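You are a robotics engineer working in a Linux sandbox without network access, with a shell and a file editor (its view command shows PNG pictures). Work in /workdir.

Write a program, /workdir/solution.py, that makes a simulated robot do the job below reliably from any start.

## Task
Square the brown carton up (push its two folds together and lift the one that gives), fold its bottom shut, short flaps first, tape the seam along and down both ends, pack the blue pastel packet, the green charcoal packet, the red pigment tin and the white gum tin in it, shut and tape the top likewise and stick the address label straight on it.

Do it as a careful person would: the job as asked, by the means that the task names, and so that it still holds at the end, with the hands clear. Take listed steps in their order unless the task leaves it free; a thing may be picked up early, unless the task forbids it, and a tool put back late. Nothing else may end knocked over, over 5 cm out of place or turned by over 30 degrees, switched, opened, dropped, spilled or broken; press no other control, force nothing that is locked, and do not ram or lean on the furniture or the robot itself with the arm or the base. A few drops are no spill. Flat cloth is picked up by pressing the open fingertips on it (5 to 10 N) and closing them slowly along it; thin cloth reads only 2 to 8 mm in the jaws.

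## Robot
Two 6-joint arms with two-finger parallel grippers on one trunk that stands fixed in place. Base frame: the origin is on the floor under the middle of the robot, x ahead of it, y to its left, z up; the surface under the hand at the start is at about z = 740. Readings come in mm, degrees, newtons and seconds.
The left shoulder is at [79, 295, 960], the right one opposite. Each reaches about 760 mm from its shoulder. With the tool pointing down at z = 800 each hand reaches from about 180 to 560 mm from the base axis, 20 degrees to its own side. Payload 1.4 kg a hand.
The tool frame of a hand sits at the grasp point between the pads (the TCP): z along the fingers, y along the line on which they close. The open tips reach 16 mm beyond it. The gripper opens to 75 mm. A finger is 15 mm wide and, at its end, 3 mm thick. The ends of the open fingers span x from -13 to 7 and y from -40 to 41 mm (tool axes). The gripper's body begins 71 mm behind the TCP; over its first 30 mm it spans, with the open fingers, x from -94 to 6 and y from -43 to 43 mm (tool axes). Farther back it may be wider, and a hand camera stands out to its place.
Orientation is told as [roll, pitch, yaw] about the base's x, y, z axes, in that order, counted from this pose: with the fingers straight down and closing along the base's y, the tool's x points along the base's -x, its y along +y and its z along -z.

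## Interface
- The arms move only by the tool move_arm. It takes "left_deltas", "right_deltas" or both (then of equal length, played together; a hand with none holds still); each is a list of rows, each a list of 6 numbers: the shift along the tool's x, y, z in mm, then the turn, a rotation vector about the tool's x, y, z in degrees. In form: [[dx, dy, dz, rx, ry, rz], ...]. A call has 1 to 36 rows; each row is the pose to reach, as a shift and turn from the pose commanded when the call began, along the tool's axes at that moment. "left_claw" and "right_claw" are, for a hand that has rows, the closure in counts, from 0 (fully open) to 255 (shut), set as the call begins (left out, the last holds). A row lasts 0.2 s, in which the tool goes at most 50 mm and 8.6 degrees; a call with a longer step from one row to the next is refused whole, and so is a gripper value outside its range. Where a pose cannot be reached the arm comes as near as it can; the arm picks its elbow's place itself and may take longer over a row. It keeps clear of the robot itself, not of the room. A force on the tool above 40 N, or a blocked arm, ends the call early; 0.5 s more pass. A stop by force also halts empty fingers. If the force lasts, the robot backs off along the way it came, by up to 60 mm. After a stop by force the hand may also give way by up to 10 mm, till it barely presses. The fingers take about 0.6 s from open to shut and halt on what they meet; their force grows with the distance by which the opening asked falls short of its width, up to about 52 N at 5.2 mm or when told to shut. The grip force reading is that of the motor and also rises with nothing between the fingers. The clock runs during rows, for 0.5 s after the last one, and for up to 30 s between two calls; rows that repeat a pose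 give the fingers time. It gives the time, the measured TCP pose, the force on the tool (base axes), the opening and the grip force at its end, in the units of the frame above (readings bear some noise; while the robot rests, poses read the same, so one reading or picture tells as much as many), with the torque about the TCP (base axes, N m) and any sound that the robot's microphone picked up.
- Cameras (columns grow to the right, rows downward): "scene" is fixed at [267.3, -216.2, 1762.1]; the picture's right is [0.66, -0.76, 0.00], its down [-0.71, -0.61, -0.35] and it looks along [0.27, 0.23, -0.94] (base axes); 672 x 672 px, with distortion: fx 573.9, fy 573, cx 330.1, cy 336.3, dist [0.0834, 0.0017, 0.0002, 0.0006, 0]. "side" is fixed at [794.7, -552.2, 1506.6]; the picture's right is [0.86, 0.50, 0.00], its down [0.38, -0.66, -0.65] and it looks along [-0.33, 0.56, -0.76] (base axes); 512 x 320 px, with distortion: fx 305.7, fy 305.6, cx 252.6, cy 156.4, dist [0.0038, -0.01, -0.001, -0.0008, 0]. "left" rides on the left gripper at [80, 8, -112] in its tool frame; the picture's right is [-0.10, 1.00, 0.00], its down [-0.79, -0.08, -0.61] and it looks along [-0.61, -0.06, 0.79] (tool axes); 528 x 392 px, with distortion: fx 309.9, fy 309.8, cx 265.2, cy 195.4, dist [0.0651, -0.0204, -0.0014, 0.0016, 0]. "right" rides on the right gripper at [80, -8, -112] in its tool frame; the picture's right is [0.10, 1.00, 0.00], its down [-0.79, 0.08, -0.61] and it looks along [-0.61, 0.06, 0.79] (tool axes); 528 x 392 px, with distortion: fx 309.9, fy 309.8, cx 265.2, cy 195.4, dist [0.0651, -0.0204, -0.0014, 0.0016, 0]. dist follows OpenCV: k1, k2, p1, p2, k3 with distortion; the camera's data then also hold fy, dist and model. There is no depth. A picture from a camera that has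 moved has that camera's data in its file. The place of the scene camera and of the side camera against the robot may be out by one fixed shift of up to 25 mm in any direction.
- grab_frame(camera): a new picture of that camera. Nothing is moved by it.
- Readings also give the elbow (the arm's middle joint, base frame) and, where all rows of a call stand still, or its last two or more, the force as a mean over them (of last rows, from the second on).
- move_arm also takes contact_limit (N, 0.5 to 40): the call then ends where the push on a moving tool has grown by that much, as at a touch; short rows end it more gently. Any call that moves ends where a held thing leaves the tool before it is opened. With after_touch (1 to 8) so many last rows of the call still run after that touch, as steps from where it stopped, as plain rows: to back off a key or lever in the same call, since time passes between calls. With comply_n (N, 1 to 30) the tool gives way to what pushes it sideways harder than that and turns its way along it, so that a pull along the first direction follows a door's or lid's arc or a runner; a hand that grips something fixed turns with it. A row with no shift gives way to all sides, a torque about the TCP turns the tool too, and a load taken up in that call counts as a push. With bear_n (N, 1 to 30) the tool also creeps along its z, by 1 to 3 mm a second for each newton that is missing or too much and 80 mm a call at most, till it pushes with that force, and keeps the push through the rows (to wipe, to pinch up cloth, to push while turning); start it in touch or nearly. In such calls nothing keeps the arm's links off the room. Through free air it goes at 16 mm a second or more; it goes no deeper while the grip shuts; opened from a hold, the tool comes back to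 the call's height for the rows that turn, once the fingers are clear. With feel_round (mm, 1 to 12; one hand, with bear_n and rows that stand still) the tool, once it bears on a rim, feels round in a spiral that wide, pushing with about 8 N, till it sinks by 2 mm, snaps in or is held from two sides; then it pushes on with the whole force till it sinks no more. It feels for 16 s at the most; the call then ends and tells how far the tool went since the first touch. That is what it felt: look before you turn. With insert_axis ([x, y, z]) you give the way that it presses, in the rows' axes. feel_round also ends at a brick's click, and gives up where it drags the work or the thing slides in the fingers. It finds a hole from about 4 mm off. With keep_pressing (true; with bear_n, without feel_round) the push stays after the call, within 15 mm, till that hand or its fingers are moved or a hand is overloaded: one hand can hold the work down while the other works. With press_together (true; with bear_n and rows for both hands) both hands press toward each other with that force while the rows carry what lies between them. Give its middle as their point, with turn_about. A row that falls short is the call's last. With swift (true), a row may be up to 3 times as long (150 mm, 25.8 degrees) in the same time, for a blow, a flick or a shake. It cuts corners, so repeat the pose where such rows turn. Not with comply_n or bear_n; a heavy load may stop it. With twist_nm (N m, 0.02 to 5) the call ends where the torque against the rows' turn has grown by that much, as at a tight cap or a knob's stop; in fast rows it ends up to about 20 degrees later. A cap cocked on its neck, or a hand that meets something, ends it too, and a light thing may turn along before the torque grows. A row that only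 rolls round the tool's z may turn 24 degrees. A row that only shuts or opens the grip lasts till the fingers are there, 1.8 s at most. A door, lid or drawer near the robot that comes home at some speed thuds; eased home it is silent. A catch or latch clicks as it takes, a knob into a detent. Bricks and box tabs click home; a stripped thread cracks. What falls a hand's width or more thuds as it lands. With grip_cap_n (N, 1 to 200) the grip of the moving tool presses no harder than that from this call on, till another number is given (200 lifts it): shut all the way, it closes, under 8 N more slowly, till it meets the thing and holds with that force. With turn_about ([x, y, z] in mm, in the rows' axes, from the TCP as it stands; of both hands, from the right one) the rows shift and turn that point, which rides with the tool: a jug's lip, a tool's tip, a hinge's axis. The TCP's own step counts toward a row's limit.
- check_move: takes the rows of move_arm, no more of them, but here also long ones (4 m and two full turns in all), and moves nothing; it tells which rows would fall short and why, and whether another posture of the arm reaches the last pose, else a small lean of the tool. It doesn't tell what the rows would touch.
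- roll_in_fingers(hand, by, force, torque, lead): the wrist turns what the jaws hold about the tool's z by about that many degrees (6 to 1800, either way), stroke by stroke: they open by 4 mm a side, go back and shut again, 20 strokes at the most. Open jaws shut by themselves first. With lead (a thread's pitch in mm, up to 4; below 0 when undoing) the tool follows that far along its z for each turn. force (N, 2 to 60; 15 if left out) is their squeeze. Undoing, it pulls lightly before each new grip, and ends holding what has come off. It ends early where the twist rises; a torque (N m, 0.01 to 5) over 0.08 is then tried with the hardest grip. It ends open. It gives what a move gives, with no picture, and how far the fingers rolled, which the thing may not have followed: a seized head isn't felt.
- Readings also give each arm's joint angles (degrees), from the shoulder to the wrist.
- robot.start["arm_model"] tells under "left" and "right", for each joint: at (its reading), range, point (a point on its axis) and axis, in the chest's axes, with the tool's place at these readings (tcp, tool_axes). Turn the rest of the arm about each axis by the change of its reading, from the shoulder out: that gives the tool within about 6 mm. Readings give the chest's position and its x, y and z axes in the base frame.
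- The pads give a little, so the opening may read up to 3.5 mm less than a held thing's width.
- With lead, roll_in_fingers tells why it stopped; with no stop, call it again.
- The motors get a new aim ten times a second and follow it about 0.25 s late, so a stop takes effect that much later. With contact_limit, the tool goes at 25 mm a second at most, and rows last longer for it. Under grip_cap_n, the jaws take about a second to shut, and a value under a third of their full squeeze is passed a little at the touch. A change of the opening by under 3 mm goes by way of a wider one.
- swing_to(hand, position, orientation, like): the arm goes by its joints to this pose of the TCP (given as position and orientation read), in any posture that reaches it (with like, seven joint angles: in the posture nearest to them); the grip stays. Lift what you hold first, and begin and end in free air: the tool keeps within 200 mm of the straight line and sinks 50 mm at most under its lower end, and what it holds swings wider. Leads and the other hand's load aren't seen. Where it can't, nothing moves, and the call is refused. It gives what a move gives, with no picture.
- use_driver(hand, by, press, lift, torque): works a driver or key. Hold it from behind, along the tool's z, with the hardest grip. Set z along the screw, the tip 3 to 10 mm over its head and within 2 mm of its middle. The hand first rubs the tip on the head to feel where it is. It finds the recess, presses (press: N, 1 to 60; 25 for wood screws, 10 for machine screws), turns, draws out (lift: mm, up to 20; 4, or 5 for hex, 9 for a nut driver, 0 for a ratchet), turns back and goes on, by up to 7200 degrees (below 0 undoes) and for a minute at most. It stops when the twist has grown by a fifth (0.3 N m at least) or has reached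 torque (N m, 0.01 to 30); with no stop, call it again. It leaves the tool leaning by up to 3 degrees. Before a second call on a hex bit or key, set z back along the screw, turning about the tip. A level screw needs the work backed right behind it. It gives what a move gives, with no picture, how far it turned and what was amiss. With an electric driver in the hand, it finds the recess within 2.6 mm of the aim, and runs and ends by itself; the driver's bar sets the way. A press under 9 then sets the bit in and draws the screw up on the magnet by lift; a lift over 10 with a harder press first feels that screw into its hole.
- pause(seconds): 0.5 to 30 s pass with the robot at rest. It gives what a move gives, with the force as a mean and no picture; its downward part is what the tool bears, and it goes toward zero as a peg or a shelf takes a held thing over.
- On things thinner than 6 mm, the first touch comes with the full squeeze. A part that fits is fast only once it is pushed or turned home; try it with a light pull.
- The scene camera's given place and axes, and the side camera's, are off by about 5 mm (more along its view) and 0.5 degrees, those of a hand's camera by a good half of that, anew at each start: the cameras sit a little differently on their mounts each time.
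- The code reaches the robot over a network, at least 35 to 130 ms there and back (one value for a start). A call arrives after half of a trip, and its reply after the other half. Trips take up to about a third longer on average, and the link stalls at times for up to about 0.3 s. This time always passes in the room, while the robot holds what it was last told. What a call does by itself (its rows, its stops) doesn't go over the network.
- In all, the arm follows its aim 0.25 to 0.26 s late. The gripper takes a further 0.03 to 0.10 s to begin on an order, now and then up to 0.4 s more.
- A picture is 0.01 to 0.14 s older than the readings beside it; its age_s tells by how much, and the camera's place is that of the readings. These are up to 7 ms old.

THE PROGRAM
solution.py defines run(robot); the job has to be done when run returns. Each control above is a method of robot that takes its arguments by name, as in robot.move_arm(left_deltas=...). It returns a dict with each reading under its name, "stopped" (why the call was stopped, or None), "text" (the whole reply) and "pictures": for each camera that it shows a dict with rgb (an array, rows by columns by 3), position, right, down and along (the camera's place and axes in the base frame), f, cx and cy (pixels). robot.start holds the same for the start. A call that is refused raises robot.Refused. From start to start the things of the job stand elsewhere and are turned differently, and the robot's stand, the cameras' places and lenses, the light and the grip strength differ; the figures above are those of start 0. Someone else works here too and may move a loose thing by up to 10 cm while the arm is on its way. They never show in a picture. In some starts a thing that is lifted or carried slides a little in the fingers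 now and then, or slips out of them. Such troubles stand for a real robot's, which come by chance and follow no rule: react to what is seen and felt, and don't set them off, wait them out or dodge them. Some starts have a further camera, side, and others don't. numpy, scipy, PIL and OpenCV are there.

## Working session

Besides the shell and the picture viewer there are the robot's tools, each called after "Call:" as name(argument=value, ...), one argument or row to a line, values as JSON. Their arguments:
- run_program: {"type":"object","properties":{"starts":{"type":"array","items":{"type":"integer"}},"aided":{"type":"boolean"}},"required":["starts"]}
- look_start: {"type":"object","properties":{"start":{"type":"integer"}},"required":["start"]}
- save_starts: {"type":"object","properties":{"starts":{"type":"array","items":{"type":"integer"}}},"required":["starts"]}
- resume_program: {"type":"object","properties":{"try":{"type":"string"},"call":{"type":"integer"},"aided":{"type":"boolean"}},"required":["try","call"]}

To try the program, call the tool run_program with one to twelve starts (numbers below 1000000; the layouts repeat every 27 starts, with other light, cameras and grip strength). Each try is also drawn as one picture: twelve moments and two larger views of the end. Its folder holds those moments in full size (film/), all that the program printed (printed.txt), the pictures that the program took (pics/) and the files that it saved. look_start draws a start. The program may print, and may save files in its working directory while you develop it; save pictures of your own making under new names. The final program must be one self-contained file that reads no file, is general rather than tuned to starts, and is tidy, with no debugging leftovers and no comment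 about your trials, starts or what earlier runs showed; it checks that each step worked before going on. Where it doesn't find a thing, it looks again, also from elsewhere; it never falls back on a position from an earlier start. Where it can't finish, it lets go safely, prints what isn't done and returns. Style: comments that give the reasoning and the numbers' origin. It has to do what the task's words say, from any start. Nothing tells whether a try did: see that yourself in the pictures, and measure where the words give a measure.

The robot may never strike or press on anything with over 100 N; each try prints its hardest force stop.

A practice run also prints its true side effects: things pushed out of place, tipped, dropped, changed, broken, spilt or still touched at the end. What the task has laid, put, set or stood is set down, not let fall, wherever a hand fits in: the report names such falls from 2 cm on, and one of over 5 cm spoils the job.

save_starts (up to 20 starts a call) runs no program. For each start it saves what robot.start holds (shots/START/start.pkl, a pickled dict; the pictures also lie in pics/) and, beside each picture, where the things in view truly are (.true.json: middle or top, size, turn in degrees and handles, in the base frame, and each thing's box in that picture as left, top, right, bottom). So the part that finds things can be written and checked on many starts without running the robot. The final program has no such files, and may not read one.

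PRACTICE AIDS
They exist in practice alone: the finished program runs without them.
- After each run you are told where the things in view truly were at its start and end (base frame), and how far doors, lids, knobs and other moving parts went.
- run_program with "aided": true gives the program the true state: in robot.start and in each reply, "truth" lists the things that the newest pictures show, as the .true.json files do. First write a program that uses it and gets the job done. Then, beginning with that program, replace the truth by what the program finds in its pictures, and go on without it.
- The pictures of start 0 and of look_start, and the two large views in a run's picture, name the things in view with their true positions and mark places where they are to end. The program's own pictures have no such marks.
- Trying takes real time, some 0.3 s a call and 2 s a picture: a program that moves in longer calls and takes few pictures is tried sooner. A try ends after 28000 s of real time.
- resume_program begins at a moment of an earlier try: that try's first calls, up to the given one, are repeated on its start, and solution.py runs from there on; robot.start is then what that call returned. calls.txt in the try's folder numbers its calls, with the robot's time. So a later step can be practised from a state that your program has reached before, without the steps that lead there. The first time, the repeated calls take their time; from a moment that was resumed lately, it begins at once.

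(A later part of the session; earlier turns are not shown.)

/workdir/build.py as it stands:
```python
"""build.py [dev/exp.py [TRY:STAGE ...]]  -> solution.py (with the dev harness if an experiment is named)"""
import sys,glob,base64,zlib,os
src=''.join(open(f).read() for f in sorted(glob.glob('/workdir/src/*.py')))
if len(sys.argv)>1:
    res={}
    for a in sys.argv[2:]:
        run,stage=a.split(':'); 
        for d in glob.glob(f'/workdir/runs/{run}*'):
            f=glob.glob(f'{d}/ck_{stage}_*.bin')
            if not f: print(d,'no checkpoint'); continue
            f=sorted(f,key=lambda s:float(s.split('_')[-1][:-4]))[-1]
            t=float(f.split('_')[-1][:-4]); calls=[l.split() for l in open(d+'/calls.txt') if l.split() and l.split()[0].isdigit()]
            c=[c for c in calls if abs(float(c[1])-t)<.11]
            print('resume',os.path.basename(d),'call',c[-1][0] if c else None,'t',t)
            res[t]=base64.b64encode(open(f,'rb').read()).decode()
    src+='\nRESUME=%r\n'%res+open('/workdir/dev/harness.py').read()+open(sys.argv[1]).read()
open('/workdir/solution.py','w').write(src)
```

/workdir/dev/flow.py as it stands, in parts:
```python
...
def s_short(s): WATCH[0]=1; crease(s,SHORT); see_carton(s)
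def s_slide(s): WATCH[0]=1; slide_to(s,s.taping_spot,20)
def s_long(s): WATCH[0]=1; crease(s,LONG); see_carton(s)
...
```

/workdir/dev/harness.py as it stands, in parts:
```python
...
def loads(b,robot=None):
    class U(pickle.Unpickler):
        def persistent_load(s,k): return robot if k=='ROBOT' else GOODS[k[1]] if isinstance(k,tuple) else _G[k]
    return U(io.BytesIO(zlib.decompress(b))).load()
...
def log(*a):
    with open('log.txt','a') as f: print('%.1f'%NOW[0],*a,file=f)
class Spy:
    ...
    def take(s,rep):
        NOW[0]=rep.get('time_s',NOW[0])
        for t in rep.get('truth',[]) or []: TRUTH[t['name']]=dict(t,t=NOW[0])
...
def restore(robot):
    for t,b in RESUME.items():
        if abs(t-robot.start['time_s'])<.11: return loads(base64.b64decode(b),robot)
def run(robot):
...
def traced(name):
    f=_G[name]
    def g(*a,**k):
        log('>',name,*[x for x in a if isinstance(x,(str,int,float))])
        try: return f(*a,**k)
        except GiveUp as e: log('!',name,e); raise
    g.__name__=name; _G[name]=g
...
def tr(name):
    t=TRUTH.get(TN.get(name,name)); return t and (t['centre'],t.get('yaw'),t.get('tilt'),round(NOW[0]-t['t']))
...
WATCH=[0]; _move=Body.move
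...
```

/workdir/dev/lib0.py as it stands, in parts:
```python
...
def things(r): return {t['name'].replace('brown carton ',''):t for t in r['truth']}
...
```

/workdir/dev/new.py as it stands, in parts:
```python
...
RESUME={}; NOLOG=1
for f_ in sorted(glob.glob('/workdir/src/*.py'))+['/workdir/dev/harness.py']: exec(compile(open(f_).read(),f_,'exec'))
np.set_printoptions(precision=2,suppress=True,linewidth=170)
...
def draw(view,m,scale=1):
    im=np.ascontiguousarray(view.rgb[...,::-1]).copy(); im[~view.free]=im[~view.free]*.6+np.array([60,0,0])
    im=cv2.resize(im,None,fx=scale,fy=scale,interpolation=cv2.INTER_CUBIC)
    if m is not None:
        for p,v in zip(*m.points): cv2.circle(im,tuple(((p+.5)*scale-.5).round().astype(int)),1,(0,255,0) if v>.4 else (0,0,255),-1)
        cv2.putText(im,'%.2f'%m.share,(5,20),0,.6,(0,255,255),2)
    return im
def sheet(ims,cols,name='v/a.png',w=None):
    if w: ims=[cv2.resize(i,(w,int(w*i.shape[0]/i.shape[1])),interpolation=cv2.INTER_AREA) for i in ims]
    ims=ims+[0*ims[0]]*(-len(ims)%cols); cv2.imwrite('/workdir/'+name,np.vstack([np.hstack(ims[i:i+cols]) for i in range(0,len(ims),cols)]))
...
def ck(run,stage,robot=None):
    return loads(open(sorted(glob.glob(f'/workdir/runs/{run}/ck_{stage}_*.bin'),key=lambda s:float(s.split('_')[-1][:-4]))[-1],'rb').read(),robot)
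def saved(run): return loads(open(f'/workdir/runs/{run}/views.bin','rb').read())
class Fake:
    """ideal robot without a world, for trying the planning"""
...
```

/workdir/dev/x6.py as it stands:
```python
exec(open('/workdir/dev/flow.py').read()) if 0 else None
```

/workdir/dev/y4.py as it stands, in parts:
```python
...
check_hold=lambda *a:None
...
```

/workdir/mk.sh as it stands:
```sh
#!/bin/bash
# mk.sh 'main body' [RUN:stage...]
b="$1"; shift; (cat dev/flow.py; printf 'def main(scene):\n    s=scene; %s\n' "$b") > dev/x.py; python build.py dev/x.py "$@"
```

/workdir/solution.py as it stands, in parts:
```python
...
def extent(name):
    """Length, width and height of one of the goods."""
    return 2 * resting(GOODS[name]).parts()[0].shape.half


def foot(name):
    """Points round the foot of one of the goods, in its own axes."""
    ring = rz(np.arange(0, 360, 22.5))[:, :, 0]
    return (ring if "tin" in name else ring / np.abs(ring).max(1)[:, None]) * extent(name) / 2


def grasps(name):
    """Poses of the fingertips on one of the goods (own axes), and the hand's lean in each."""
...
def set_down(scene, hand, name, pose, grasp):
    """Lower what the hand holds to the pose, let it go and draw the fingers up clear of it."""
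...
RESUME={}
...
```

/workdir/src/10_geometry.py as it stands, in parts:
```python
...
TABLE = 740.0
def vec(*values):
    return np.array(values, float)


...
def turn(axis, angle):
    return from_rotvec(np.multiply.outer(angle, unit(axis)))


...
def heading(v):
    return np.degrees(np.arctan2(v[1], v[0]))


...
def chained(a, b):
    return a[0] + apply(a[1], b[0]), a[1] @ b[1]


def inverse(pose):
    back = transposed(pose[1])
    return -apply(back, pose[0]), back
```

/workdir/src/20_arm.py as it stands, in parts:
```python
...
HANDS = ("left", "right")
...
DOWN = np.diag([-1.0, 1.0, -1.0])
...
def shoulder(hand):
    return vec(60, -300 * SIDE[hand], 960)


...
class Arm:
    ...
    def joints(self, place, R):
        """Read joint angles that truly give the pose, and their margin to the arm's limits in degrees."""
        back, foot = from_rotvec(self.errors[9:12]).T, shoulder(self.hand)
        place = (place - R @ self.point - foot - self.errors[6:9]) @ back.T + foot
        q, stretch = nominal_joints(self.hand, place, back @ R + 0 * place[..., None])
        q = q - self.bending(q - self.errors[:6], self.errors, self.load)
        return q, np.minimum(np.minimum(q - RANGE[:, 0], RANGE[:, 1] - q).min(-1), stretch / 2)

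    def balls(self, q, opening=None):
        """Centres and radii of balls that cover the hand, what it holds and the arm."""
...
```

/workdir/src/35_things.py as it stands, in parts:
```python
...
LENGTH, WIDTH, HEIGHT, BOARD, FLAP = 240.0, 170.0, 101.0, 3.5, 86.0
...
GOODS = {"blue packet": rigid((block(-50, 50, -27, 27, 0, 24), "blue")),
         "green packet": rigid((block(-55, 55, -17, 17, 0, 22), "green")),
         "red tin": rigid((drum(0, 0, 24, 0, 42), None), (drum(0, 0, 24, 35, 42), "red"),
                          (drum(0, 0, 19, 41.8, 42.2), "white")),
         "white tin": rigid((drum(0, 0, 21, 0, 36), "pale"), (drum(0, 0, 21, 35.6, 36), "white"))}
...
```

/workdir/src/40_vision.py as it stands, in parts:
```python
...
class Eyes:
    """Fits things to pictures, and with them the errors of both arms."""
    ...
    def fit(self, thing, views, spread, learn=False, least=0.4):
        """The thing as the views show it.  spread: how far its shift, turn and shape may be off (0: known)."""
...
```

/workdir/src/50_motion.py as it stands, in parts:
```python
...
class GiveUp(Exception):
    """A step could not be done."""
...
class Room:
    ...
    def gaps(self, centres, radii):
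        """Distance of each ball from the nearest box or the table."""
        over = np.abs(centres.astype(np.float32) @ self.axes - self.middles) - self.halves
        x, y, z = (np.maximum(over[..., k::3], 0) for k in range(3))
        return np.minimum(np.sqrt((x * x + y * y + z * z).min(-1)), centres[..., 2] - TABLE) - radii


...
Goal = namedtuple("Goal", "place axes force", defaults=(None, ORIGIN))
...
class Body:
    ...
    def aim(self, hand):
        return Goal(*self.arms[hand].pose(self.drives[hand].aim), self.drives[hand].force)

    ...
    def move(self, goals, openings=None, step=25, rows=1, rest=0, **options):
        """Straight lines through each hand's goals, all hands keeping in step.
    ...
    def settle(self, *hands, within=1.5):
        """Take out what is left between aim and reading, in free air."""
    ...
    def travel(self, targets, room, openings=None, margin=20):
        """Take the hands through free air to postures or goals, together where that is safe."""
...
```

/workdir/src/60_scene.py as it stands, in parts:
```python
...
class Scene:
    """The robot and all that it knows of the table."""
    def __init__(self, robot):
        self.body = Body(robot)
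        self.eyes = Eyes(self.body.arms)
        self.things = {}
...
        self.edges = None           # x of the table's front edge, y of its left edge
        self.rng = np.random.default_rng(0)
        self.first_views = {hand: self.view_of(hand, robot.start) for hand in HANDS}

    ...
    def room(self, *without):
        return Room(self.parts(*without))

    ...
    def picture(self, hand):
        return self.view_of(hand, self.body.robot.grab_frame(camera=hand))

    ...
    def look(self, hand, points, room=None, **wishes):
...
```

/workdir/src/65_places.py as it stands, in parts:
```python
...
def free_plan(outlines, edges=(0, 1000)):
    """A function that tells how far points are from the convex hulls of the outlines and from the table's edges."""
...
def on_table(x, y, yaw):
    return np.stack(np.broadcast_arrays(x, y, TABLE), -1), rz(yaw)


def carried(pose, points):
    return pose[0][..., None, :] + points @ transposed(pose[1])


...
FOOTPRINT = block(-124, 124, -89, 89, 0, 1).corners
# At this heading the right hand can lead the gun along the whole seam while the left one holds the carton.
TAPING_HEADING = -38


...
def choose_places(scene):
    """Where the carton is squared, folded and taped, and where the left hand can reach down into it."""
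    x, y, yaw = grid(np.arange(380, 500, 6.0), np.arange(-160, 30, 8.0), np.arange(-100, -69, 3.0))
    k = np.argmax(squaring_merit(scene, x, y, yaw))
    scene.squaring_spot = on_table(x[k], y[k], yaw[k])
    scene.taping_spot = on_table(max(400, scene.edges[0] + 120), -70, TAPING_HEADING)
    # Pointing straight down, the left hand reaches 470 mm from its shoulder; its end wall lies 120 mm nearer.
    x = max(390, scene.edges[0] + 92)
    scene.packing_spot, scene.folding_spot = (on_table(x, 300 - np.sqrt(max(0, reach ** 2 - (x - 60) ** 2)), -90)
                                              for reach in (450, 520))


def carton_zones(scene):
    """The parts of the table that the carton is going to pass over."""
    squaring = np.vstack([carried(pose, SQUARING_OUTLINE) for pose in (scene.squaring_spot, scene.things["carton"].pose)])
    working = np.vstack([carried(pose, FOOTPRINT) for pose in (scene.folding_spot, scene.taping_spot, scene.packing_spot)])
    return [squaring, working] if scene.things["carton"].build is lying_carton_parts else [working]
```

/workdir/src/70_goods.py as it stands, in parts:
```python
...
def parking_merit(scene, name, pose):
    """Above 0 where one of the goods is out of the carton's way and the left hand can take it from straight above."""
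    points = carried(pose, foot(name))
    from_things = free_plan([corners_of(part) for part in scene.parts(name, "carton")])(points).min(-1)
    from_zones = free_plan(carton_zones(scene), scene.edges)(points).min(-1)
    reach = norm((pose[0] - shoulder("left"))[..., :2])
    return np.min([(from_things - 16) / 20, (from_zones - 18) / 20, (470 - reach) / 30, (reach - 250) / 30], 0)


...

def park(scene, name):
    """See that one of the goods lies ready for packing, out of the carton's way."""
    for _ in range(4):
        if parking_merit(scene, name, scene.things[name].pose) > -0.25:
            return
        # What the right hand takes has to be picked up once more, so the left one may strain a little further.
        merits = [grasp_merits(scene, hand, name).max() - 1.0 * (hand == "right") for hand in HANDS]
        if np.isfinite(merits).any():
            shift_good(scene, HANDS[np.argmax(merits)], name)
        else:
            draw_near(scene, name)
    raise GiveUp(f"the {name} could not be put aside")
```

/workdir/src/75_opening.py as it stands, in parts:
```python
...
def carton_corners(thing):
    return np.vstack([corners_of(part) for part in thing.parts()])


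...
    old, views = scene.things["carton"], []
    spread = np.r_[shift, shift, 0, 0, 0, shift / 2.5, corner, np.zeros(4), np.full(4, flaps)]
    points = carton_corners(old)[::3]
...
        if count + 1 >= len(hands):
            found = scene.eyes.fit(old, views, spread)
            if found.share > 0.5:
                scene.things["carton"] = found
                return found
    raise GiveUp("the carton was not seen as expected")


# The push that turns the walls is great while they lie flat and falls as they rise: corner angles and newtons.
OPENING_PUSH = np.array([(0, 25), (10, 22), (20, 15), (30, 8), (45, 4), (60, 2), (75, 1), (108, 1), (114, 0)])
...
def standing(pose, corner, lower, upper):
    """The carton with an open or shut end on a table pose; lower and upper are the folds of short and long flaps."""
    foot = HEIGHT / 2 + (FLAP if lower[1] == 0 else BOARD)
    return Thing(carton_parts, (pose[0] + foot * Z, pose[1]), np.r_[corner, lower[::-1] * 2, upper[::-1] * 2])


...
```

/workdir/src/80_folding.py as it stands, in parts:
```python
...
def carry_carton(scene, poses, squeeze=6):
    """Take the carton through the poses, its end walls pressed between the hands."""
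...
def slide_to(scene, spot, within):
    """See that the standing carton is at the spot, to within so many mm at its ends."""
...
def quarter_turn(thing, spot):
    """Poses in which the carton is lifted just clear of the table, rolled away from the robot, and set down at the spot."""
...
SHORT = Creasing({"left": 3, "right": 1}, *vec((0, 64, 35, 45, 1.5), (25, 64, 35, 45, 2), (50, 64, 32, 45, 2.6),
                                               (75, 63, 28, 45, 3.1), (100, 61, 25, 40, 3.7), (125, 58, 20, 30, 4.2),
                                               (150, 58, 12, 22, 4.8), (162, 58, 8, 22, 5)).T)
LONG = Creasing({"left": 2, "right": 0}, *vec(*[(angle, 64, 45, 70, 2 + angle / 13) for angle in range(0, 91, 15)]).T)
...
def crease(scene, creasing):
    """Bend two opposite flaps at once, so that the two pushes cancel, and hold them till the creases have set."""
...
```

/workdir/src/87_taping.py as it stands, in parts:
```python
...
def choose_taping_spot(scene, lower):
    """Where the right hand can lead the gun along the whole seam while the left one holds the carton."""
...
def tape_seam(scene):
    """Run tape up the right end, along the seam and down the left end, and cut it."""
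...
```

View /workdir/v/a.png

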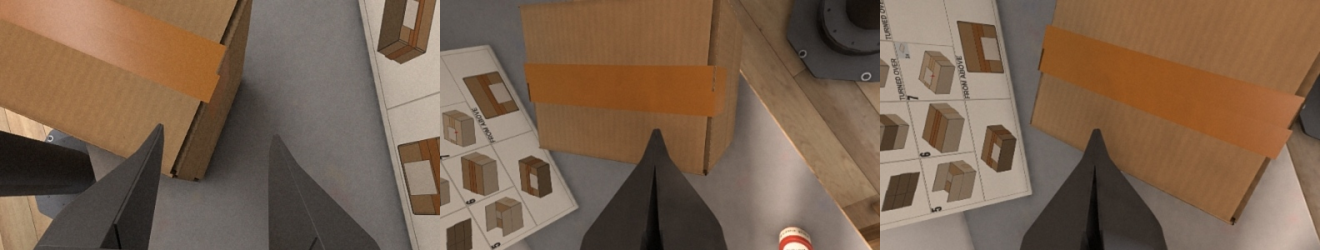

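```bash
cd /workdir && python - <<'E'
p='/workdir/src/75_opening.py'; s=open(p).read()
i=s.index("def see_carton("); j=s.index("# The push that turns the walls")
s=s[:i]+'''def see_carton(scene, shift=10, corner=3, flaps=10, hands=HANDS, from_here=False):
    """Fit the carton to a picture from each of the hands, and to further ones if those leave a doubt."""
    old, views = scene.things["carton"], []
    spread = np.r_[shift, shift, 0, 0, 0, shift / 2.5, corner, np.zeros(4), np.full(4, flaps)]
    points = carton_corners(old)[::3]
    for count, hand in enumerate(3 * hands):
        stay = from_here and count < len(hands)
        views.append(scene.picture(hand) if stay else scene.look(hand, points, distances=(300, 480), unlike=views))
        if count + 1 >= len(hands):
            found = scene.eyes.fit(old, views, spread)
            if found.share > 0.5:
                scene.things["carton"] = found
                return found
    raise GiveUp("the carton was not seen as expected")


'''+s[j:]
open(p,'w').write(s)
E
cat > src/90_packing.py <<'E'


# ---------------------------------------------------------------- packing

def turn_over(scene):
    """Stand the carton on its taped bottom at the packing spot, in two quarter turns."""
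    slide_to(scene, scene.packing_spot, 40)
    for _ in range(2):
        carry_carton(scene, quarter_turn(scene.things["carton"], scene.packing_spot))
        carton = see_carton(scene)
    scene.things["carton"] = standing(on_table(*carton.place[:2], heading(carton.axes[:, 0])), 90, (90, 90), (0, 0))


# How far across the carton each of the goods goes, and on what.  The gripper is 86 mm wide and 200 mm long, so it
# only gets down near the middle; the ends have to stay empty anyway, for the short flaps to be creased.
PACKING = {"blue packet": (33, None), "green packet": (-31, None),
           "red tin": (33, "blue packet"), "white tin": (-31, "green packet")}


def packed_pose(scene, name, grasp):
    """The pose of one of the goods in the carton, as the upright hand puts it there."""
    across, under = PACKING[name]
    place = vec(4, across, BOARD - HEIGHT / 2)
    if under:
        place[1:] = np.clip(scene.packed[under][1], across - 5, across + 5), place[2] + extent(under)[2]
    axes = DOWN @ grasp[1].T
    return chained(scene.things["carton"].pose, (place - (foot(name) @ axes.T)[:, 2].min() * Z, axes))


def way_in(arm, place, axes):
    """Goals from over the flaps down to a pose in the carton.  High up, the hand has to lean in order to reach."""
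    top, way = TABLE + HEIGHT + FLAP + 55, []
    leans = turn(np.cross(place - shoulder(arm.hand), Z), np.arange(0, 36, 1.5)) @ axes
    for level in np.linspace(top, place[2] + 45, 4):
        margins = arm.joints(vec(*place[:2], level), leans)[1]
        way.append(Goal(vec(*place[:2], level), leans[np.argmax(np.minimum(margins, 3))]))
    return way


def pack(scene, name):
    """Put one of the goods down in the open carton."""
    body, arm, lean = scene.body, scene.body.arms["left"], grasps(name)[1]
    grasp = take(scene, "left", name, np.where(lean < 10, -(lean / 5) ** 2, -np.inf))
    scene.things.pop(name)
    body.move({"left": Goal(body.aim("left").place + 35 * Z)})
    body.travel({"left": way_in(arm, *chained(packed_pose(scene, name, grasp), grasp))[0]}, scene.room())
    check_hold(scene, "left", name)
    see_carton(scene, 6, 1, 4, ("left",), from_here=True)
    pose = packed_pose(scene, name, grasp)
    way = way_in(arm, *chained(pose, grasp))
    body.travel({"left": way[0]}, scene.room())
    body.move({"left": way[1]}, step=15)
    body.settle("left")
    body.move({"left": way[2:]}, step=15)
    set_down(scene, "left", name, pose, grasp)
    body.move({"left": way[::-1]}, step=20)
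    thing = scene.things.pop(name)
    found = scene.eyes.fit(thing, [scene.picture("left")], np.r_[5, 5, 4, 0, 0, 4 * ("packet" in name)])
    scene.packed[name] = carried(inverse(scene.things["carton"].pose), found.place)[0]
E
sed -i 's/^        self.things = {}$/        self.things = {}\n        self.packed = {}            # the goods that are in the carton, with their places in its axes/' src/60_scene.py
cat >> dev/flow.py <<'E'
for n in('turn_over','pack'): traced(n)
def s_over(s): WATCH[0]=1; turn_over(s); slide_to(s,s.packing_spot,15)
def s_pack(s):
    WATCH[0]=1; s.packed={}
    for n in GOODS: pack(s,n); log(n,tr(n),s.packed[n])
def s_short2(s): WATCH[0]=1; slide_to(s,s.folding_spot,100); crease(s,SHORT); see_carton(s)
def s_slide2(s): WATCH[0]=1; slide_to(s,choose_taping_spot(s,(90,90)),20)
SECOND=[('ready',s_ready),('taped',s_tape),('over',s_over),('packed',s_pack),('short2',s_short2),('slid2',s_slide2),('long2',s_long),('taped2',s_tape)]
E
./mk.sh "stages(s,*FIRST,*SECOND[:4])" 047:taped
cat > dev/g8.py <<'E'
__name__='x'; exec(open('/workdir/dev/y4.py').read())
f=Fake(5); s=ck('047_start5','taped',f)
for h in HANDS: f.cmd[h]=s.body.drives[h].sent
f.r=dict(s.body.reply); check_gun=lambda b:None; true_grasp=lambda s:TAPING_GRASP; see_carton=lambda s,*a,**k:s.things['carton']; Eyes.fit=lambda s,t,*a,**k:t; Scene.picture=lambda *a:None
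t=time.time(); s.packed={}; turn_over(s); print(s.things['carton'].pose,f.t)
_w=way_in
def way_in(arm,p,a):
    w=_w(arm,p,a); print([(int(g.place[2]),int(np.degrees(np.arccos(-g.axes[2,2]))),int(s.room().gaps(*arm.balls(arm.joints(*g[:2])[0],50)).min())) for g in w+[Goal(p,a)]]); return w
for n in GOODS: pack(s,n)
crease(s,SHORT); slide_to(s,choose_taping_spot(s,(90,90)),20); crease(s,LONG); tape_seam(s)
print(f.t,time.time()-t)
E
python dev/g8.py
```

```text
resume 047_start5 call 370 t 545.5
(array([460.  ,  93.84, 794.  ]), array([[ 0.,  1.,  0.],
       [-1.,  0.,  0.],
       [ 0.,  0.,  1.]])) 44.599999999999994
[(982, 15, 52), (920, 7, 22), (858, 1, 7), (797, 0, 6), (752, 0, -1)]
[(982, 15, 52), (920, 7, 22), (858, 1, 7), (797, 0, 6), (752, 0, -1)]
[(982, 8, 54), (920, 1, 21), (858, 0, 7), (797, 0, 7), (752, 0, -1)]
[(982, 8, 54), (920, 1, 21), (858, 0, 7), (797, 0, 7), (752, 0, -1)]Traceback (most recent call last):
  File "/workdir/dev/g8.py", line 9, in <module>
    for n in GOODS: pack(s,n)
                    ~~~~^^^^^
  File "/workdir/src/90_packing.py", line 43, in pack
    grasp = take(scene, "left", name, np.where(lean < 10, -(lean / 5) ** 2, -np.inf))
  File "/workdir/src/70_goods.py", line 99, in take
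    k = best_of(grasp_merits(scene, hand, name) + suits, f"take the {name}")
  File "/workdir/src/55_choosing.py", line 30, in best_of
    raise GiveUp(f"no posture was found to {what}")
x.GiveUp: no posture was found to take the red tin
```

```bash
cd /workdir && python - <<'E'
p='/workdir/src/65_places.py'; s=open(p).read()
s=s.replace('''# At this heading the right hand can lead the gun along the whole seam while the left one holds the carton.
TAPING_HEADING = -38
''','')
s=s.replace('''    scene.taping_spot = on_table(max(400, scene.edges[0] + 120), -70, TAPING_HEADING)
''','''    scene.taping_spots = {"bottom": choose_taping_spot(scene, (0, 0)), "top": choose_taping_spot(scene, (90, 90))}
''')
s=s.replace('''    working = np.vstack([carried(pose, FOOTPRINT) for pose in (scene.folding_spot, scene.taping_spot, scene.packing_spot)])
''','''    spots = scene.folding_spot, scene.packing_spot, *scene.taping_spots.values()
    working = np.vstack([carried(pose, FOOTPRINT) for pose in spots])
''')
open(p,'w').write(s)
p='/workdir/src/70_goods.py'; s=open(p).read()
s=s.replace('''    return np.min([(from_things - 16) / 20, (from_zones - 18) / 20, (470 - reach) / 30, (reach - 250) / 30], 0)
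''','''    # The upright hand has to get down beside the open carton.  That can wait till the first goods are out of the way.
    hand = carried(pose, foot(name) * (52 / extent(name)[0] * 2 if "tin" in name else vec(210, 96, 0) / extent(name)))
    beside = free_plan([carried(scene.packing_spot, FOOTPRINT)])(hand).min(-1).clip(min=0 if scene.turned_over else 21)
    return np.min([(from_things - 16) / 20, (from_zones - 18) / 20, (beside - 20) / 20, (470 - reach) / 30, (reach - 250) / 30], 0)
''')
open(p,'w').write(s)
p='/workdir/src/60_scene.py'; s=open(p).read()
s=s.replace('''        self.packed = {}''','''        self.turned_over = False
        self.packed = {}''')
open(p,'w').write(s)
p='/workdir/src/90_packing.py'; s=open(p).read()
s=s.replace('''90, (90, 90), (0, 0))
''','''90, (90, 90), (0, 0))
    scene.turned_over = True
''').replace('''    grasp = take(scene, "left"''','''    park(scene, name)
    grasp = take(scene, "left"''')
open(p,'w').write(s)
p='/workdir/dev/flow.py'; s=open(p).read()
s=s.replace("s.taping_spot,20","s.taping_spots['bottom'],20").replace("choose_taping_spot(s,(90,90)),20","s.taping_spots['top'],20")
s=s.replace("def s_over(s): WATCH[0]=1;","def s_over(s): WATCH[0]=1; s.taping_spots={k:choose_taping_spot(s,l) for k,l in(('bottom',(0,0)),('top',(90,90)))};")
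open(p,'w').write(s)
E
sed -i "s/s.packed={}; turn_over(s)/s.packed={}; s.taping_spots={k:choose_taping_spot(s,l) for k,l in(('bottom',(0,0)),('top',(90,90)))}; traced('shift_good'); turn_over(s)/; s/^    w=_w(arm,p,a); print.*/    return _w(arm,p,a)/" dev/g8.py; python dev/g8.py && ./mk.sh "stages(s,*FIRST,*SECOND[:4])" 047:taped
```

```text
(array([460.  ,  93.84, 794.  ]), array([[ 0.,  1.,  0.],
       [-1.,  0.,  0.],
       [ 0.,  0.,  1.]])) 44.599999999999994
> shift_good left red tin
317.99999999999994 13.535902976989746
resume 047_start5 call 370 t 545.5
```

Call:
resume_program(
  try="047_start5",
  call=370,
  aided=true,
)

```text
start 5: the program crashed; ended at 546 s after 0 calls; force stops 0; side effects: none; picture: runs/048_start5/film.png
truly, at the start (base frame, mm): brown carton middle [515.0, -101.0, 742.0], turned -89.0 degrees; blue pastel packet middle [484.0, 115.0, 752.0], turned 65.0 degrees; brown carton inside top [470.0, -102.0, 828.0], turned -89.0 degrees; green charcoal packet middle [400.0, 133.0, 751.0], turned 95.0 degrees; red pigment tin middle [655.0, 101.0, 761.0], turned -96.0 degrees; white gum tin middle [640.0, 170.0, 758.0], turned -20.0 degrees; address label middle [763.0, 154.0, 815.0], turned -55.0 degrees; brown carton left bottom flap middle [425.0, -67.0, 749.0], turned to 0.0 degrees (shut 90.0, open 0.0); brown carton front bottom flap middle [421.0, -102.0, 742.0], turned to 0.0 degrees (shut 90.0, open 0.0); brown carton back bottom flap middle [423.0, -272.0, 752.0], turned to 0.0 degrees (shut 90.0, open 0.0); brown carton left wall middle [515.0, -66.0, 749.0], turned to 2.0 degrees (shut 90.0, open 0.0); brown carton right bottom flap middle [427.0, -307.0, 745.0], turned to -0.0 degrees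 (shut 90.0, open 0.0); brown carton back wall middle [517.0, -271.0, 752.0], turned to 178.0 degrees (shut 90.0, open 0.0); brown carton right wall middle [517.0, -306.0, 745.0], turned to 2.0 degrees (shut 90.0, open 0.0); brown carton left top flap middle [604.0, -65.0, 749.0], turned to 0.0 degrees (shut 90.0, open 0.0); brown carton front top flap middle [609.0, -100.0, 742.0], turned to 0.0 degrees (shut 90.0, open 0.0)
truly, at the end (base frame, mm): brown carton middle [402.0, -168.0, 876.0], turned -36.0 degrees; blue pastel packet middle [479.0, 366.0, 752.0], turned 76.0 degrees; brown carton inside top [454.0, -98.0, 921.0], turned -36.0 degrees; green charcoal packet middle [452.0, 473.0, 751.0], turned -179.0 degrees; red pigment tin middle [444.0, 265.0, 761.0], turned -23.0 degrees; white gum tin middle [405.0, 405.0, 758.0], turned -19.0 degrees; address label middle [763.0, 154.0, 815.0], turned -55.0 degrees; red tape gun middle [528.0, -551.0, 769.0], turned 16.0 degrees; brown carton right top flap middle [554.0, -172.0, 787.0], turned to 0.2 degrees (shut 90.0, open 0.0); brown carton right wall middle [554.0, -172.0, 876.0], turned to 87.8 degrees (shut 90.0, open 0.0); brown carton front top flap middle [403.0, -167.0, 783.0], turned to 1.2 degrees (shut 90.0, open 0.0)
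truly, parts that move: brown carton left bottom flap turns from 90 (shut) to 0 (open) degrees: 0 at the start, 0 to 101.4 on the way, 101.3 at the end; brown carton front bottom flap turns from 90 (shut) to 0 (open) degrees: 0 at the start, 0 to 88.5 on the way, 52.6 at the end; brown carton back bottom flap turns from 90 (shut) to 0 (open) degrees: 0 at the start, 0 to 90.6 on the way, 53.6 at the end; brown carton left wall turns from 90 (shut) to 0 (open) degrees: 2 at the start, 2 to 91.4 on the way, 87.8 at the end; brown carton right bottom flap turns from 90 (shut) to 0 (open) degrees: -0 at the start, -0 to 100.6 on the way, 100.5 at the end; brown carton back wall turns from 90 (shut) to 0 (open) degrees: 178 at the start, 88.6 to 178 on the way, 92.2 at the end; brown carton right wall turns from 90 (shut) to 0 (open) degrees: 2 at the start, 2 to 91.4 on the way, 87.8 at the end; brown carton left top flap turns from 90 (shut) to 0 (open) degrees: 0 at the start, 0 to 0.9 on the way, 0.9 at the end
Traceback (most recent call last):
  File "solution.py", line 2198, in run
    robot=Spy(robot); scene=restore(robot) or Scene(robot)
                                              ~~~~~^^^^^^^
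  File "solution.py", line 1206, in __init__
    self.first_views = {hand: self.view_of(hand, robot.start) for hand in HANDS}
                              ~~~~~~~~~~~~^^^^^^^^^^^^^^^^^^^
  File "solution.py", line 1219, in view_of
    return View(reply["pictures"][hand], body.arms[hand], body.q(hand), body.opening(hand), bare.balls(body.q(other(hand))))
                ~~~~~~~~~~~~~~~~~^^^^^^
KeyError: 'left'
```

```bash
cd /workdir && cut -c1-175 runs/048_start5/log.txt | sed 's/ lbf=10. / /;s/ rbf=10. / /;s/ lw=9. / /;s/ rw=9.//;s/bbf=9. //;s/fbf=9. //' | awk '/> pack/{n++} n<2||!/ L [0-9]/' | grep -v '> see_carton'
```

```text
cut: runs/048_start5/log.txt: No such file or directory
```

```bash
cd /workdir && ls runs/048_start5 runs/048_start5/film; head -3 runs/047_start5/calls.txt | cut -c1-200; diff <(cut -c1-60 runs/047_start5/calls.txt) <(cut -c1-60 runs/048_start5/calls.txt) | head -12; wc -l runs/04[3578]_start5/calls.txt; sed -n '274,279p;368,372p' runs/047_start5/calls.txt | cut -c1-120; ls runs/047_start5/*.bin
```

```text
runs/048_start5:
calls.txt
film
film.png
pics
printed.txt
solution.py

runs/048_start5/film:
00_434s.png
01_458s.png
02_458s.png
03_482s.png
04_482s.png
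05_509s.png
06_509s.png
07_536s.png
08_536s.png
09_546s.png
10_546s.png
11_546s.png
1 2.6 s move_arm
2 6.9 s move_arm
3 7.0 s grab_frame
291,292c291,292
< 291 450.7 s grab_frame
< 292 450.8 s grab_frame
---
> 291 450.8 s grab_frame
> 292 450.9 s grab_frame
294c294
< 294 463.3 s move_arm
---
> 294 463.4 s move_arm
296,302c296,302
< 296 464.8 s move_arm
  360 runs/043_start5/calls.txt
  375 runs/045_start5/calls.txt
  380 runs/047_start5/calls.txt
  370 runs/048_start5/calls.txt
 1485 total
274 434.1 s move_arm
275 434.2 s grab_frame
276 440.0 s move_arm
277 440.1 s grab_frame
278 441.2 s move_arm
279 441.2 s grab_frame
368 545.5 s move_arm
369 545.5 s grab_frame
370 545.6 s grab_frame
371 545.7 s grab_frame
372 545.8 s grab_frame
runs/047_start5/ck_taped_545.50.bin
runs/047_start5/views.bin
```

View /workdir/runs/048_start5/film.png

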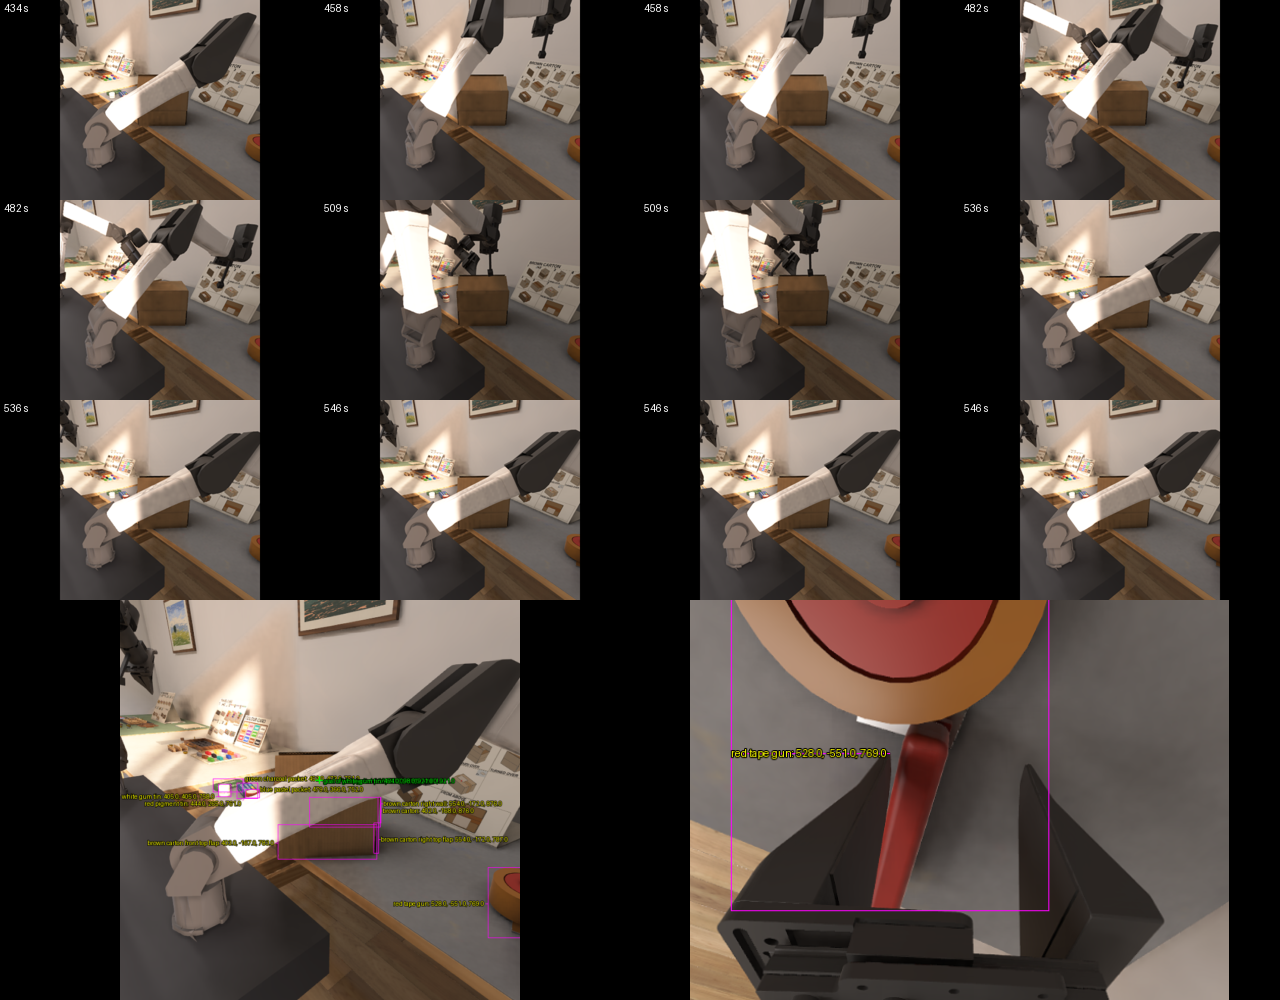

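```bash
cd /workdir && sed -n '276,294p' runs/048_start5/calls.txt | tr '\n' ';'; ls runs/048_start5/pics | grep png | head -20 | tr '\n' ' '; ls runs/047_start5/pics | grep png | head -12 | tr '\n' ' '; cat runs/048_start5/printed.txt | head -5
```

```text
276 440.0 s move_arm;277 440.1 s grab_frame;278 441.2 s move_arm;279 441.2 s grab_frame;280 441.3 s grab_frame;281 442.4 s move_arm;282 443.4 s move_arm;283 445.4 s move_arm;284 445.4 s grab_frame;285 445.5 s grab_frame;286 447.3 s move_arm;287 448.9 s move_arm;288 449.0 s grab_frame;289 449.1 s grab_frame;290 450.7 s move_arm;291 450.8 s grab_frame;292 450.9 s grab_frame;293 457.7 s move_arm;294 463.4 s move_arm;419_scene.png 319_scene.png 321_right.png 323_scene.png 324_scene.png 328_scene.png 329_scene.png 332_scene.png 333_scene.png 335_scene.png 336_scene.png 339_left.png 341_left.png Traceback (most recent call last):
  File "<frozen runpy>", line 203, in _run_module_as_main
  File "<frozen runpy>", line 88, in _run_code
```

```bash
cd /workdir && python - <<'E'
p='/workdir/dev/harness.py'; s=open(p).read()
s=s.replace('''    for t,b in RESUME.items():
        if abs(t-robot.start['time_s'])<.11: return loads(base64.b64decode(b),robot)''','''    for t,b in sorted(RESUME.items(),key=lambda x:abs(x[0]-robot.start['time_s'])):
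        if abs(t-robot.start['time_s'])<2: return loads(base64.b64decode(b),robot)''')
open(p,'w').write(s)
E
./mk.sh "stages(s,*FIRST,*SECOND[:4])" 047:taped
cat > lg2.sh <<'E'
#!/bin/bash
cut -c1-${3:-175} runs/$1*/log.txt | sed -E 's/ [lr]bf=10[0-9]//g;s/ [lr]w=(9[0-3]|8[7-9])//g;s/ [bf]bf=(9[01]|89)//g;s/ +\]/]/g;s/\[ +/[/g;s/  +/ /g' | grep -v '> see_carton' | grep -E "${2:-.}"
E
chmod +x lg2.sh
```

```text
resume 047_start5 call 370 t 545.5
```

Call:
resume_program(
  try="047_start5",
  call=369,
  aided=true,
)

```text
start 5: the program ran to its end; ended at 661 s after 76 calls; force stops 0; side effects: order pastels is still touched; picture: runs/049_start5/film.png
truly, at the start (base frame, mm): brown carton middle [515.0, -101.0, 742.0], turned -89.0 degrees; blue pastel packet middle [484.0, 115.0, 752.0], turned 65.0 degrees; brown carton inside top [470.0, -102.0, 828.0], turned -89.0 degrees; green charcoal packet middle [400.0, 133.0, 751.0], turned 95.0 degrees; red pigment tin middle [655.0, 101.0, 761.0], turned -96.0 degrees; white gum tin middle [640.0, 170.0, 758.0], turned -20.0 degrees; address label middle [763.0, 154.0, 815.0], turned -55.0 degrees; brown carton left bottom flap middle [425.0, -67.0, 749.0], turned to 0.0 degrees (shut 90.0, open 0.0); brown carton front bottom flap middle [421.0, -102.0, 742.0], turned to 0.0 degrees (shut 90.0, open 0.0); brown carton back bottom flap middle [423.0, -272.0, 752.0], turned to 0.0 degrees (shut 90.0, open 0.0); brown carton left wall middle [515.0, -66.0, 749.0], turned to 2.0 degrees (shut 90.0, open 0.0); brown carton right bottom flap middle [427.0, -307.0, 745.0], turned to -0.0 degrees (shut 90.0, open 0.0); brown carton back wall middle [517.0, -271.0, 752.0], turned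 to 178.0 degrees (shut 90.0, open 0.0); brown carton right wall middle [517.0, -306.0, 745.0], turned to 2.0 degrees (shut 90.0, open 0.0); brown carton left top flap middle [604.0, -65.0, 749.0], turned to 0.0 degrees (shut 90.0, open 0.0); brown carton front top flap middle [609.0, -100.0, 742.0], turned to 0.0 degrees (shut 90.0, open 0.0)
truly, at the end (base frame, mm): brown carton middle [529.0, 87.0, 792.0], turned -90.0 degrees; blue pastel packet middle [258.0, 49.0, 1052.0], turned 78.0 degrees; brown carton inside top [442.0, 88.0, 748.0], turned -90.0 degrees; green charcoal packet middle [452.0, 473.0, 751.0], turned -179.0 degrees; red pigment tin middle [444.0, 265.0, 761.0], turned -23.0 degrees; white gum tin middle [405.0, 405.0, 758.0], turned -19.0 degrees; address label middle [763.0, 154.0, 815.0], turned -55.0 degrees; brown carton back top flap middle [356.0, 93.0, 886.0], turned to 0.4 degrees (shut 90.0, open 0.0); brown carton right top flap middle [441.0, -31.0, 882.0], turned to 0.2 degrees (shut 90.0, open 0.0); brown carton back wall middle [355.0, 93.0, 792.0], turned to 88.6 degrees (shut 90.0, open 0.0); brown carton left top flap middle [443.0, 211.0, 882.0], turned to 0.8 degrees (shut 90.0, open 0.0); brown carton front top flap middle [528.0, 87.0, 886.0], turned to 0.6 degrees (shut 90.0, open 0.0); brown carton right wall middle [441.0, -32.0, 792.0], turned to 91.4 degrees (shut 90.0, open 0.0); brown carton back bottom flap middle [399.0, 93.0, 742.0], turned to 90.5 degrees (shut 90.0, open 0.0); brown carton right bottom flap middle [443.0, 11.0, 751.0], turned to 97.1 degrees (shut 90.0, open 0.0); brown carton left wall middle [443.0, 212.0, 792.0], turned to 91.4 degrees (shut 90.0, open 0.0)
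truly, parts that move: brown carton left bottom flap turns from 90 (shut) to 0 (open) degrees: 0 at the start, 0 to 101.4 on the way, 97 at the end; brown carton front bottom flap turns from 90 (shut) to 0 (open) degrees: 0 at the start, 0 to 90.6 on the way, 90.5 at the end; brown carton back bottom flap turns from 90 (shut) to 0 (open) degrees: 0 at the start, 0 to 90.6 on the way, 90.5 at the end; brown carton left wall turns from 90 (shut) to 0 (open) degrees: 2 at the start, 2 to 91.4 on the way, 91.4 at the end; brown carton right bottom flap turns from 90 (shut) to 0 (open) degrees: -0 at the start, -0 to 100.6 on the way, 97.1 at the end; brown carton back wall turns from 90 (shut) to 0 (open) degrees: 178 at the start, 88.6 to 178 on the way, 88.6 at the end; brown carton right wall turns from 90 (shut) to 0 (open) degrees: 2 at the start, 2 to 91.4 on the way, 91.4 at the end; brown carton left top flap turns from 90 (shut) to 0 (open) degrees: 0 at the start, 0 to 0.9 on the way, 0.8 at the end
FAILED at 660.6   File "solution.py", line 1622, in see_carton
    raise GiveUp("the carton was not seen as expected")
<run_path>.GiveUp: the carton was not seen as expected
```

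```bash
cd /workdir && ./lg2.sh 049 | awk '/> pack/{n++} n<2||!/ L [0-9]/'
```

```text
545.7 > turn_over
545.7 > carry_carton
558.5 L 385,2,863 e -2,-3,1 F 12,-8,-7 R 582,-159,859 e 1,2,-3 F -3,6,-2 | c 470,-78,876 hd -40 up 0,-100,0
564.0 L 467,225,862 e 7,4,0 F -4,-4,1 R 462,-28,858 e 2,6,-4 F -5,1,4 | c 447,97,878 hd -92 up -1,-100,0
566.6 L 461,246,863 e 1,0,1 F -1,2,0 R 466,-56,860 e 6,2,-2 F -11,-9,7 | c 446,96,876 hd -91 up 0,-100,0
573.4 fit 2 share 0.58 [458.9 97.1 876.5] -91.9 moved [-1.1 3.3 0.] [91.6 0. 0. 0. 0. 88.6 102.3 88.2 102.4]
573.4 > carry_carton
584.7 L 463,222,864 e 0,-2,2 F 1,-7,0 R 455,-27,866 e 0,3,4 F 2,9,-1 | c 446,95,877 hd -91 up 0,-100,0
590.2 L 441,217,824 e -4,-4,-5 F 0,-6,-1 R 447,-33,829 e 1,1,1 F 1,4,2 | c 441,90,830 hd -90 up -1,0,-100 rbf=99
592.9 L 446,248,828 e 0,1,0 F -2,1,1 R 444,-59,827 e -2,0,-1 F -1,-2,1 | c 441,90,829 hd -90 up 0,0,-100 rbf=99
600.2 fit 2 share 0.74 [453.6 92.8 828.5] -89.5 moved [-6.4 -1.1 0.] [91.4 0. 0. 0. 0. 82.8 98.1 88.2 103.1]
600.2 > carry_carton
610.5 L 438,218,831 e 0,-2,2 F 2,-8,-2 R 443,-33,833 e 2,2,5 F 3,10,-2 | c 442,91,829 hd -90 up 0,0,-100 rbf=99
616.0 L 457,218,813 e -3,-4,-4 F -1,-6,-1 R 457,-34,815 e -3,0,-2 F 1,4,2 | c 438,90,803 hd -91 up -1,100,1 lbf=98 rbf=97
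618.6 L 461,247,818 e 1,1,1 F -2,1,0 R 461,-57,819 e 1,1,2 F 0,-2,2 | c 442,90,793 hd -91 up 0,100,0 lbf=97 rbf=97
632.5 fit 2 share 0.61 [457. 88.9 803.] -90.4 moved [-3. -4.9 0.] [90.8 0. 0. 0. 0. 90.7 99. 73.3 100.4]
632.5 == checkpoint over
632.5 over | c 442,90,792 hd -91 up 0,100,0 rbf=97
632.5 > pack blue packet
636.9 fit 1 share 0.91 [492.4 371.5 740.] 75.9 moved [2.4 1.5 0.] 
638.0 L 492,373,784 e -1,2,1 F 1,2,-5 | c 442,90,793 hd -91 up 0,100,0 lbf=97 rbf=97
641.9 L 492,373,746 e -1,1,1 F 0,1,-4 | c 442,90,793 hd -91 up 0,100,0 lbf=97 rbf=97
646.0 L 490,373,757 e -2,2,-4 F -1,0,6 | c 442,90,793 hd -91 up 0,100,0 lbf=97 rbf=97
647.2 L 495,373,795 e 2,2,-1 F -1,0,6 | c 442,90,793 hd -91 up 0,100,0 lbf=97 rbf=97
650.8 fit 1 share 0.41 [457. 94.6 794.] -90.5 moved [0.1 5.7 0.] [89.9 90. 90. 90. 90. 2.2 -2.3 1.8 0.]
654.9 fit 2 share 0.41 [455.6 92.6 794.] -90.1 moved [-1.4 3.7 0.] [89.4 90. 90. 90. 90. 2. -2. 0.7 0.5]
660.6 fit 3 share 0.39 [457. 94.6 794.] -90.5 moved [0.1 5.7 0.] [89.9 90. 90. 90. 90. 2.2 -2.3 1.8 0.]
660.6 ! see_carton the carton was not seen as expected
660.6 ! pack the carton was not seen as expected
660.6 Traceback (most recent call last):
 File "solution.py", line 2199, in run
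 try: main(scene)
 ~~~~^^^^^^^
 File "solution.py", line 2296, in main
 s=scene; stages(s,*FIRST,*SECOND[:4])
 ~~~~~~^^^^^^^^^^^^^^^^^^^^^^
 File "solution.py", line 2249, in stages
 if k>=done: f(scene); scene.done=k+1; checkpoint(scene,name); pr(scene.body,name,[])
 ~^^^^^^^
 File "solution.py", line 2291, in s_pack
 for n in GOODS: pack(s,n); log(n,tr(n),s.packed[n])
 ~~~~^^^^^
 File "solution.py", line 2207, in g
 try: return f(*a,**k)
 ~^^^^^^^^
 File "solution.py", line 2139, in pack
 see_carton(scene, 6, 1, 4, ("left",), from_here=True)
 ~~~~~~~~~~^^^^^^^^^^^^^^^^^^^^^^^^^^^^^^^^^^^^^^^^^^^
 File "solution.py", line 2207, in g
 try: return f(*a,**k)
 ~^^^^^^^^
 File "solution.py", line 1622, in see_carton
 raise GiveUp("the carton was not seen as expected")
<run_path>.GiveUp: the carton was not seen as expected
```

```bash
cd /workdir && cat > dev/g12.py <<'E'
exec(open('/workdir/dev/new.py').read())
s=ck('049_start5','over'); V,T=saved('049_start5'); V=[v for v,c,t in V if t>625 and not 635<t<640]; c=s.things['carton']; ims=[]
for v in V:
    f=s.eyes.fit(c,[v],np.r_[6,6,0,0,0,2.4,1,np.zeros(4),np.full(4,4)]); ims.append(draw(v,f.matches[0])); print(f.place,f.share)
sheet(ims,3,w=440)
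E
python dev/g12.py
```

```text
[454.75  88.57 794.  ] 0.6524683678190556
[455.82  87.18 794.  ] 0.56177869506667
[457.35  95.54 794.  ] 0.41145950232821155
[456.96  88.95 794.  ] 0.0
[450.93  88.21 794.  ] 0.4396876355114819
```

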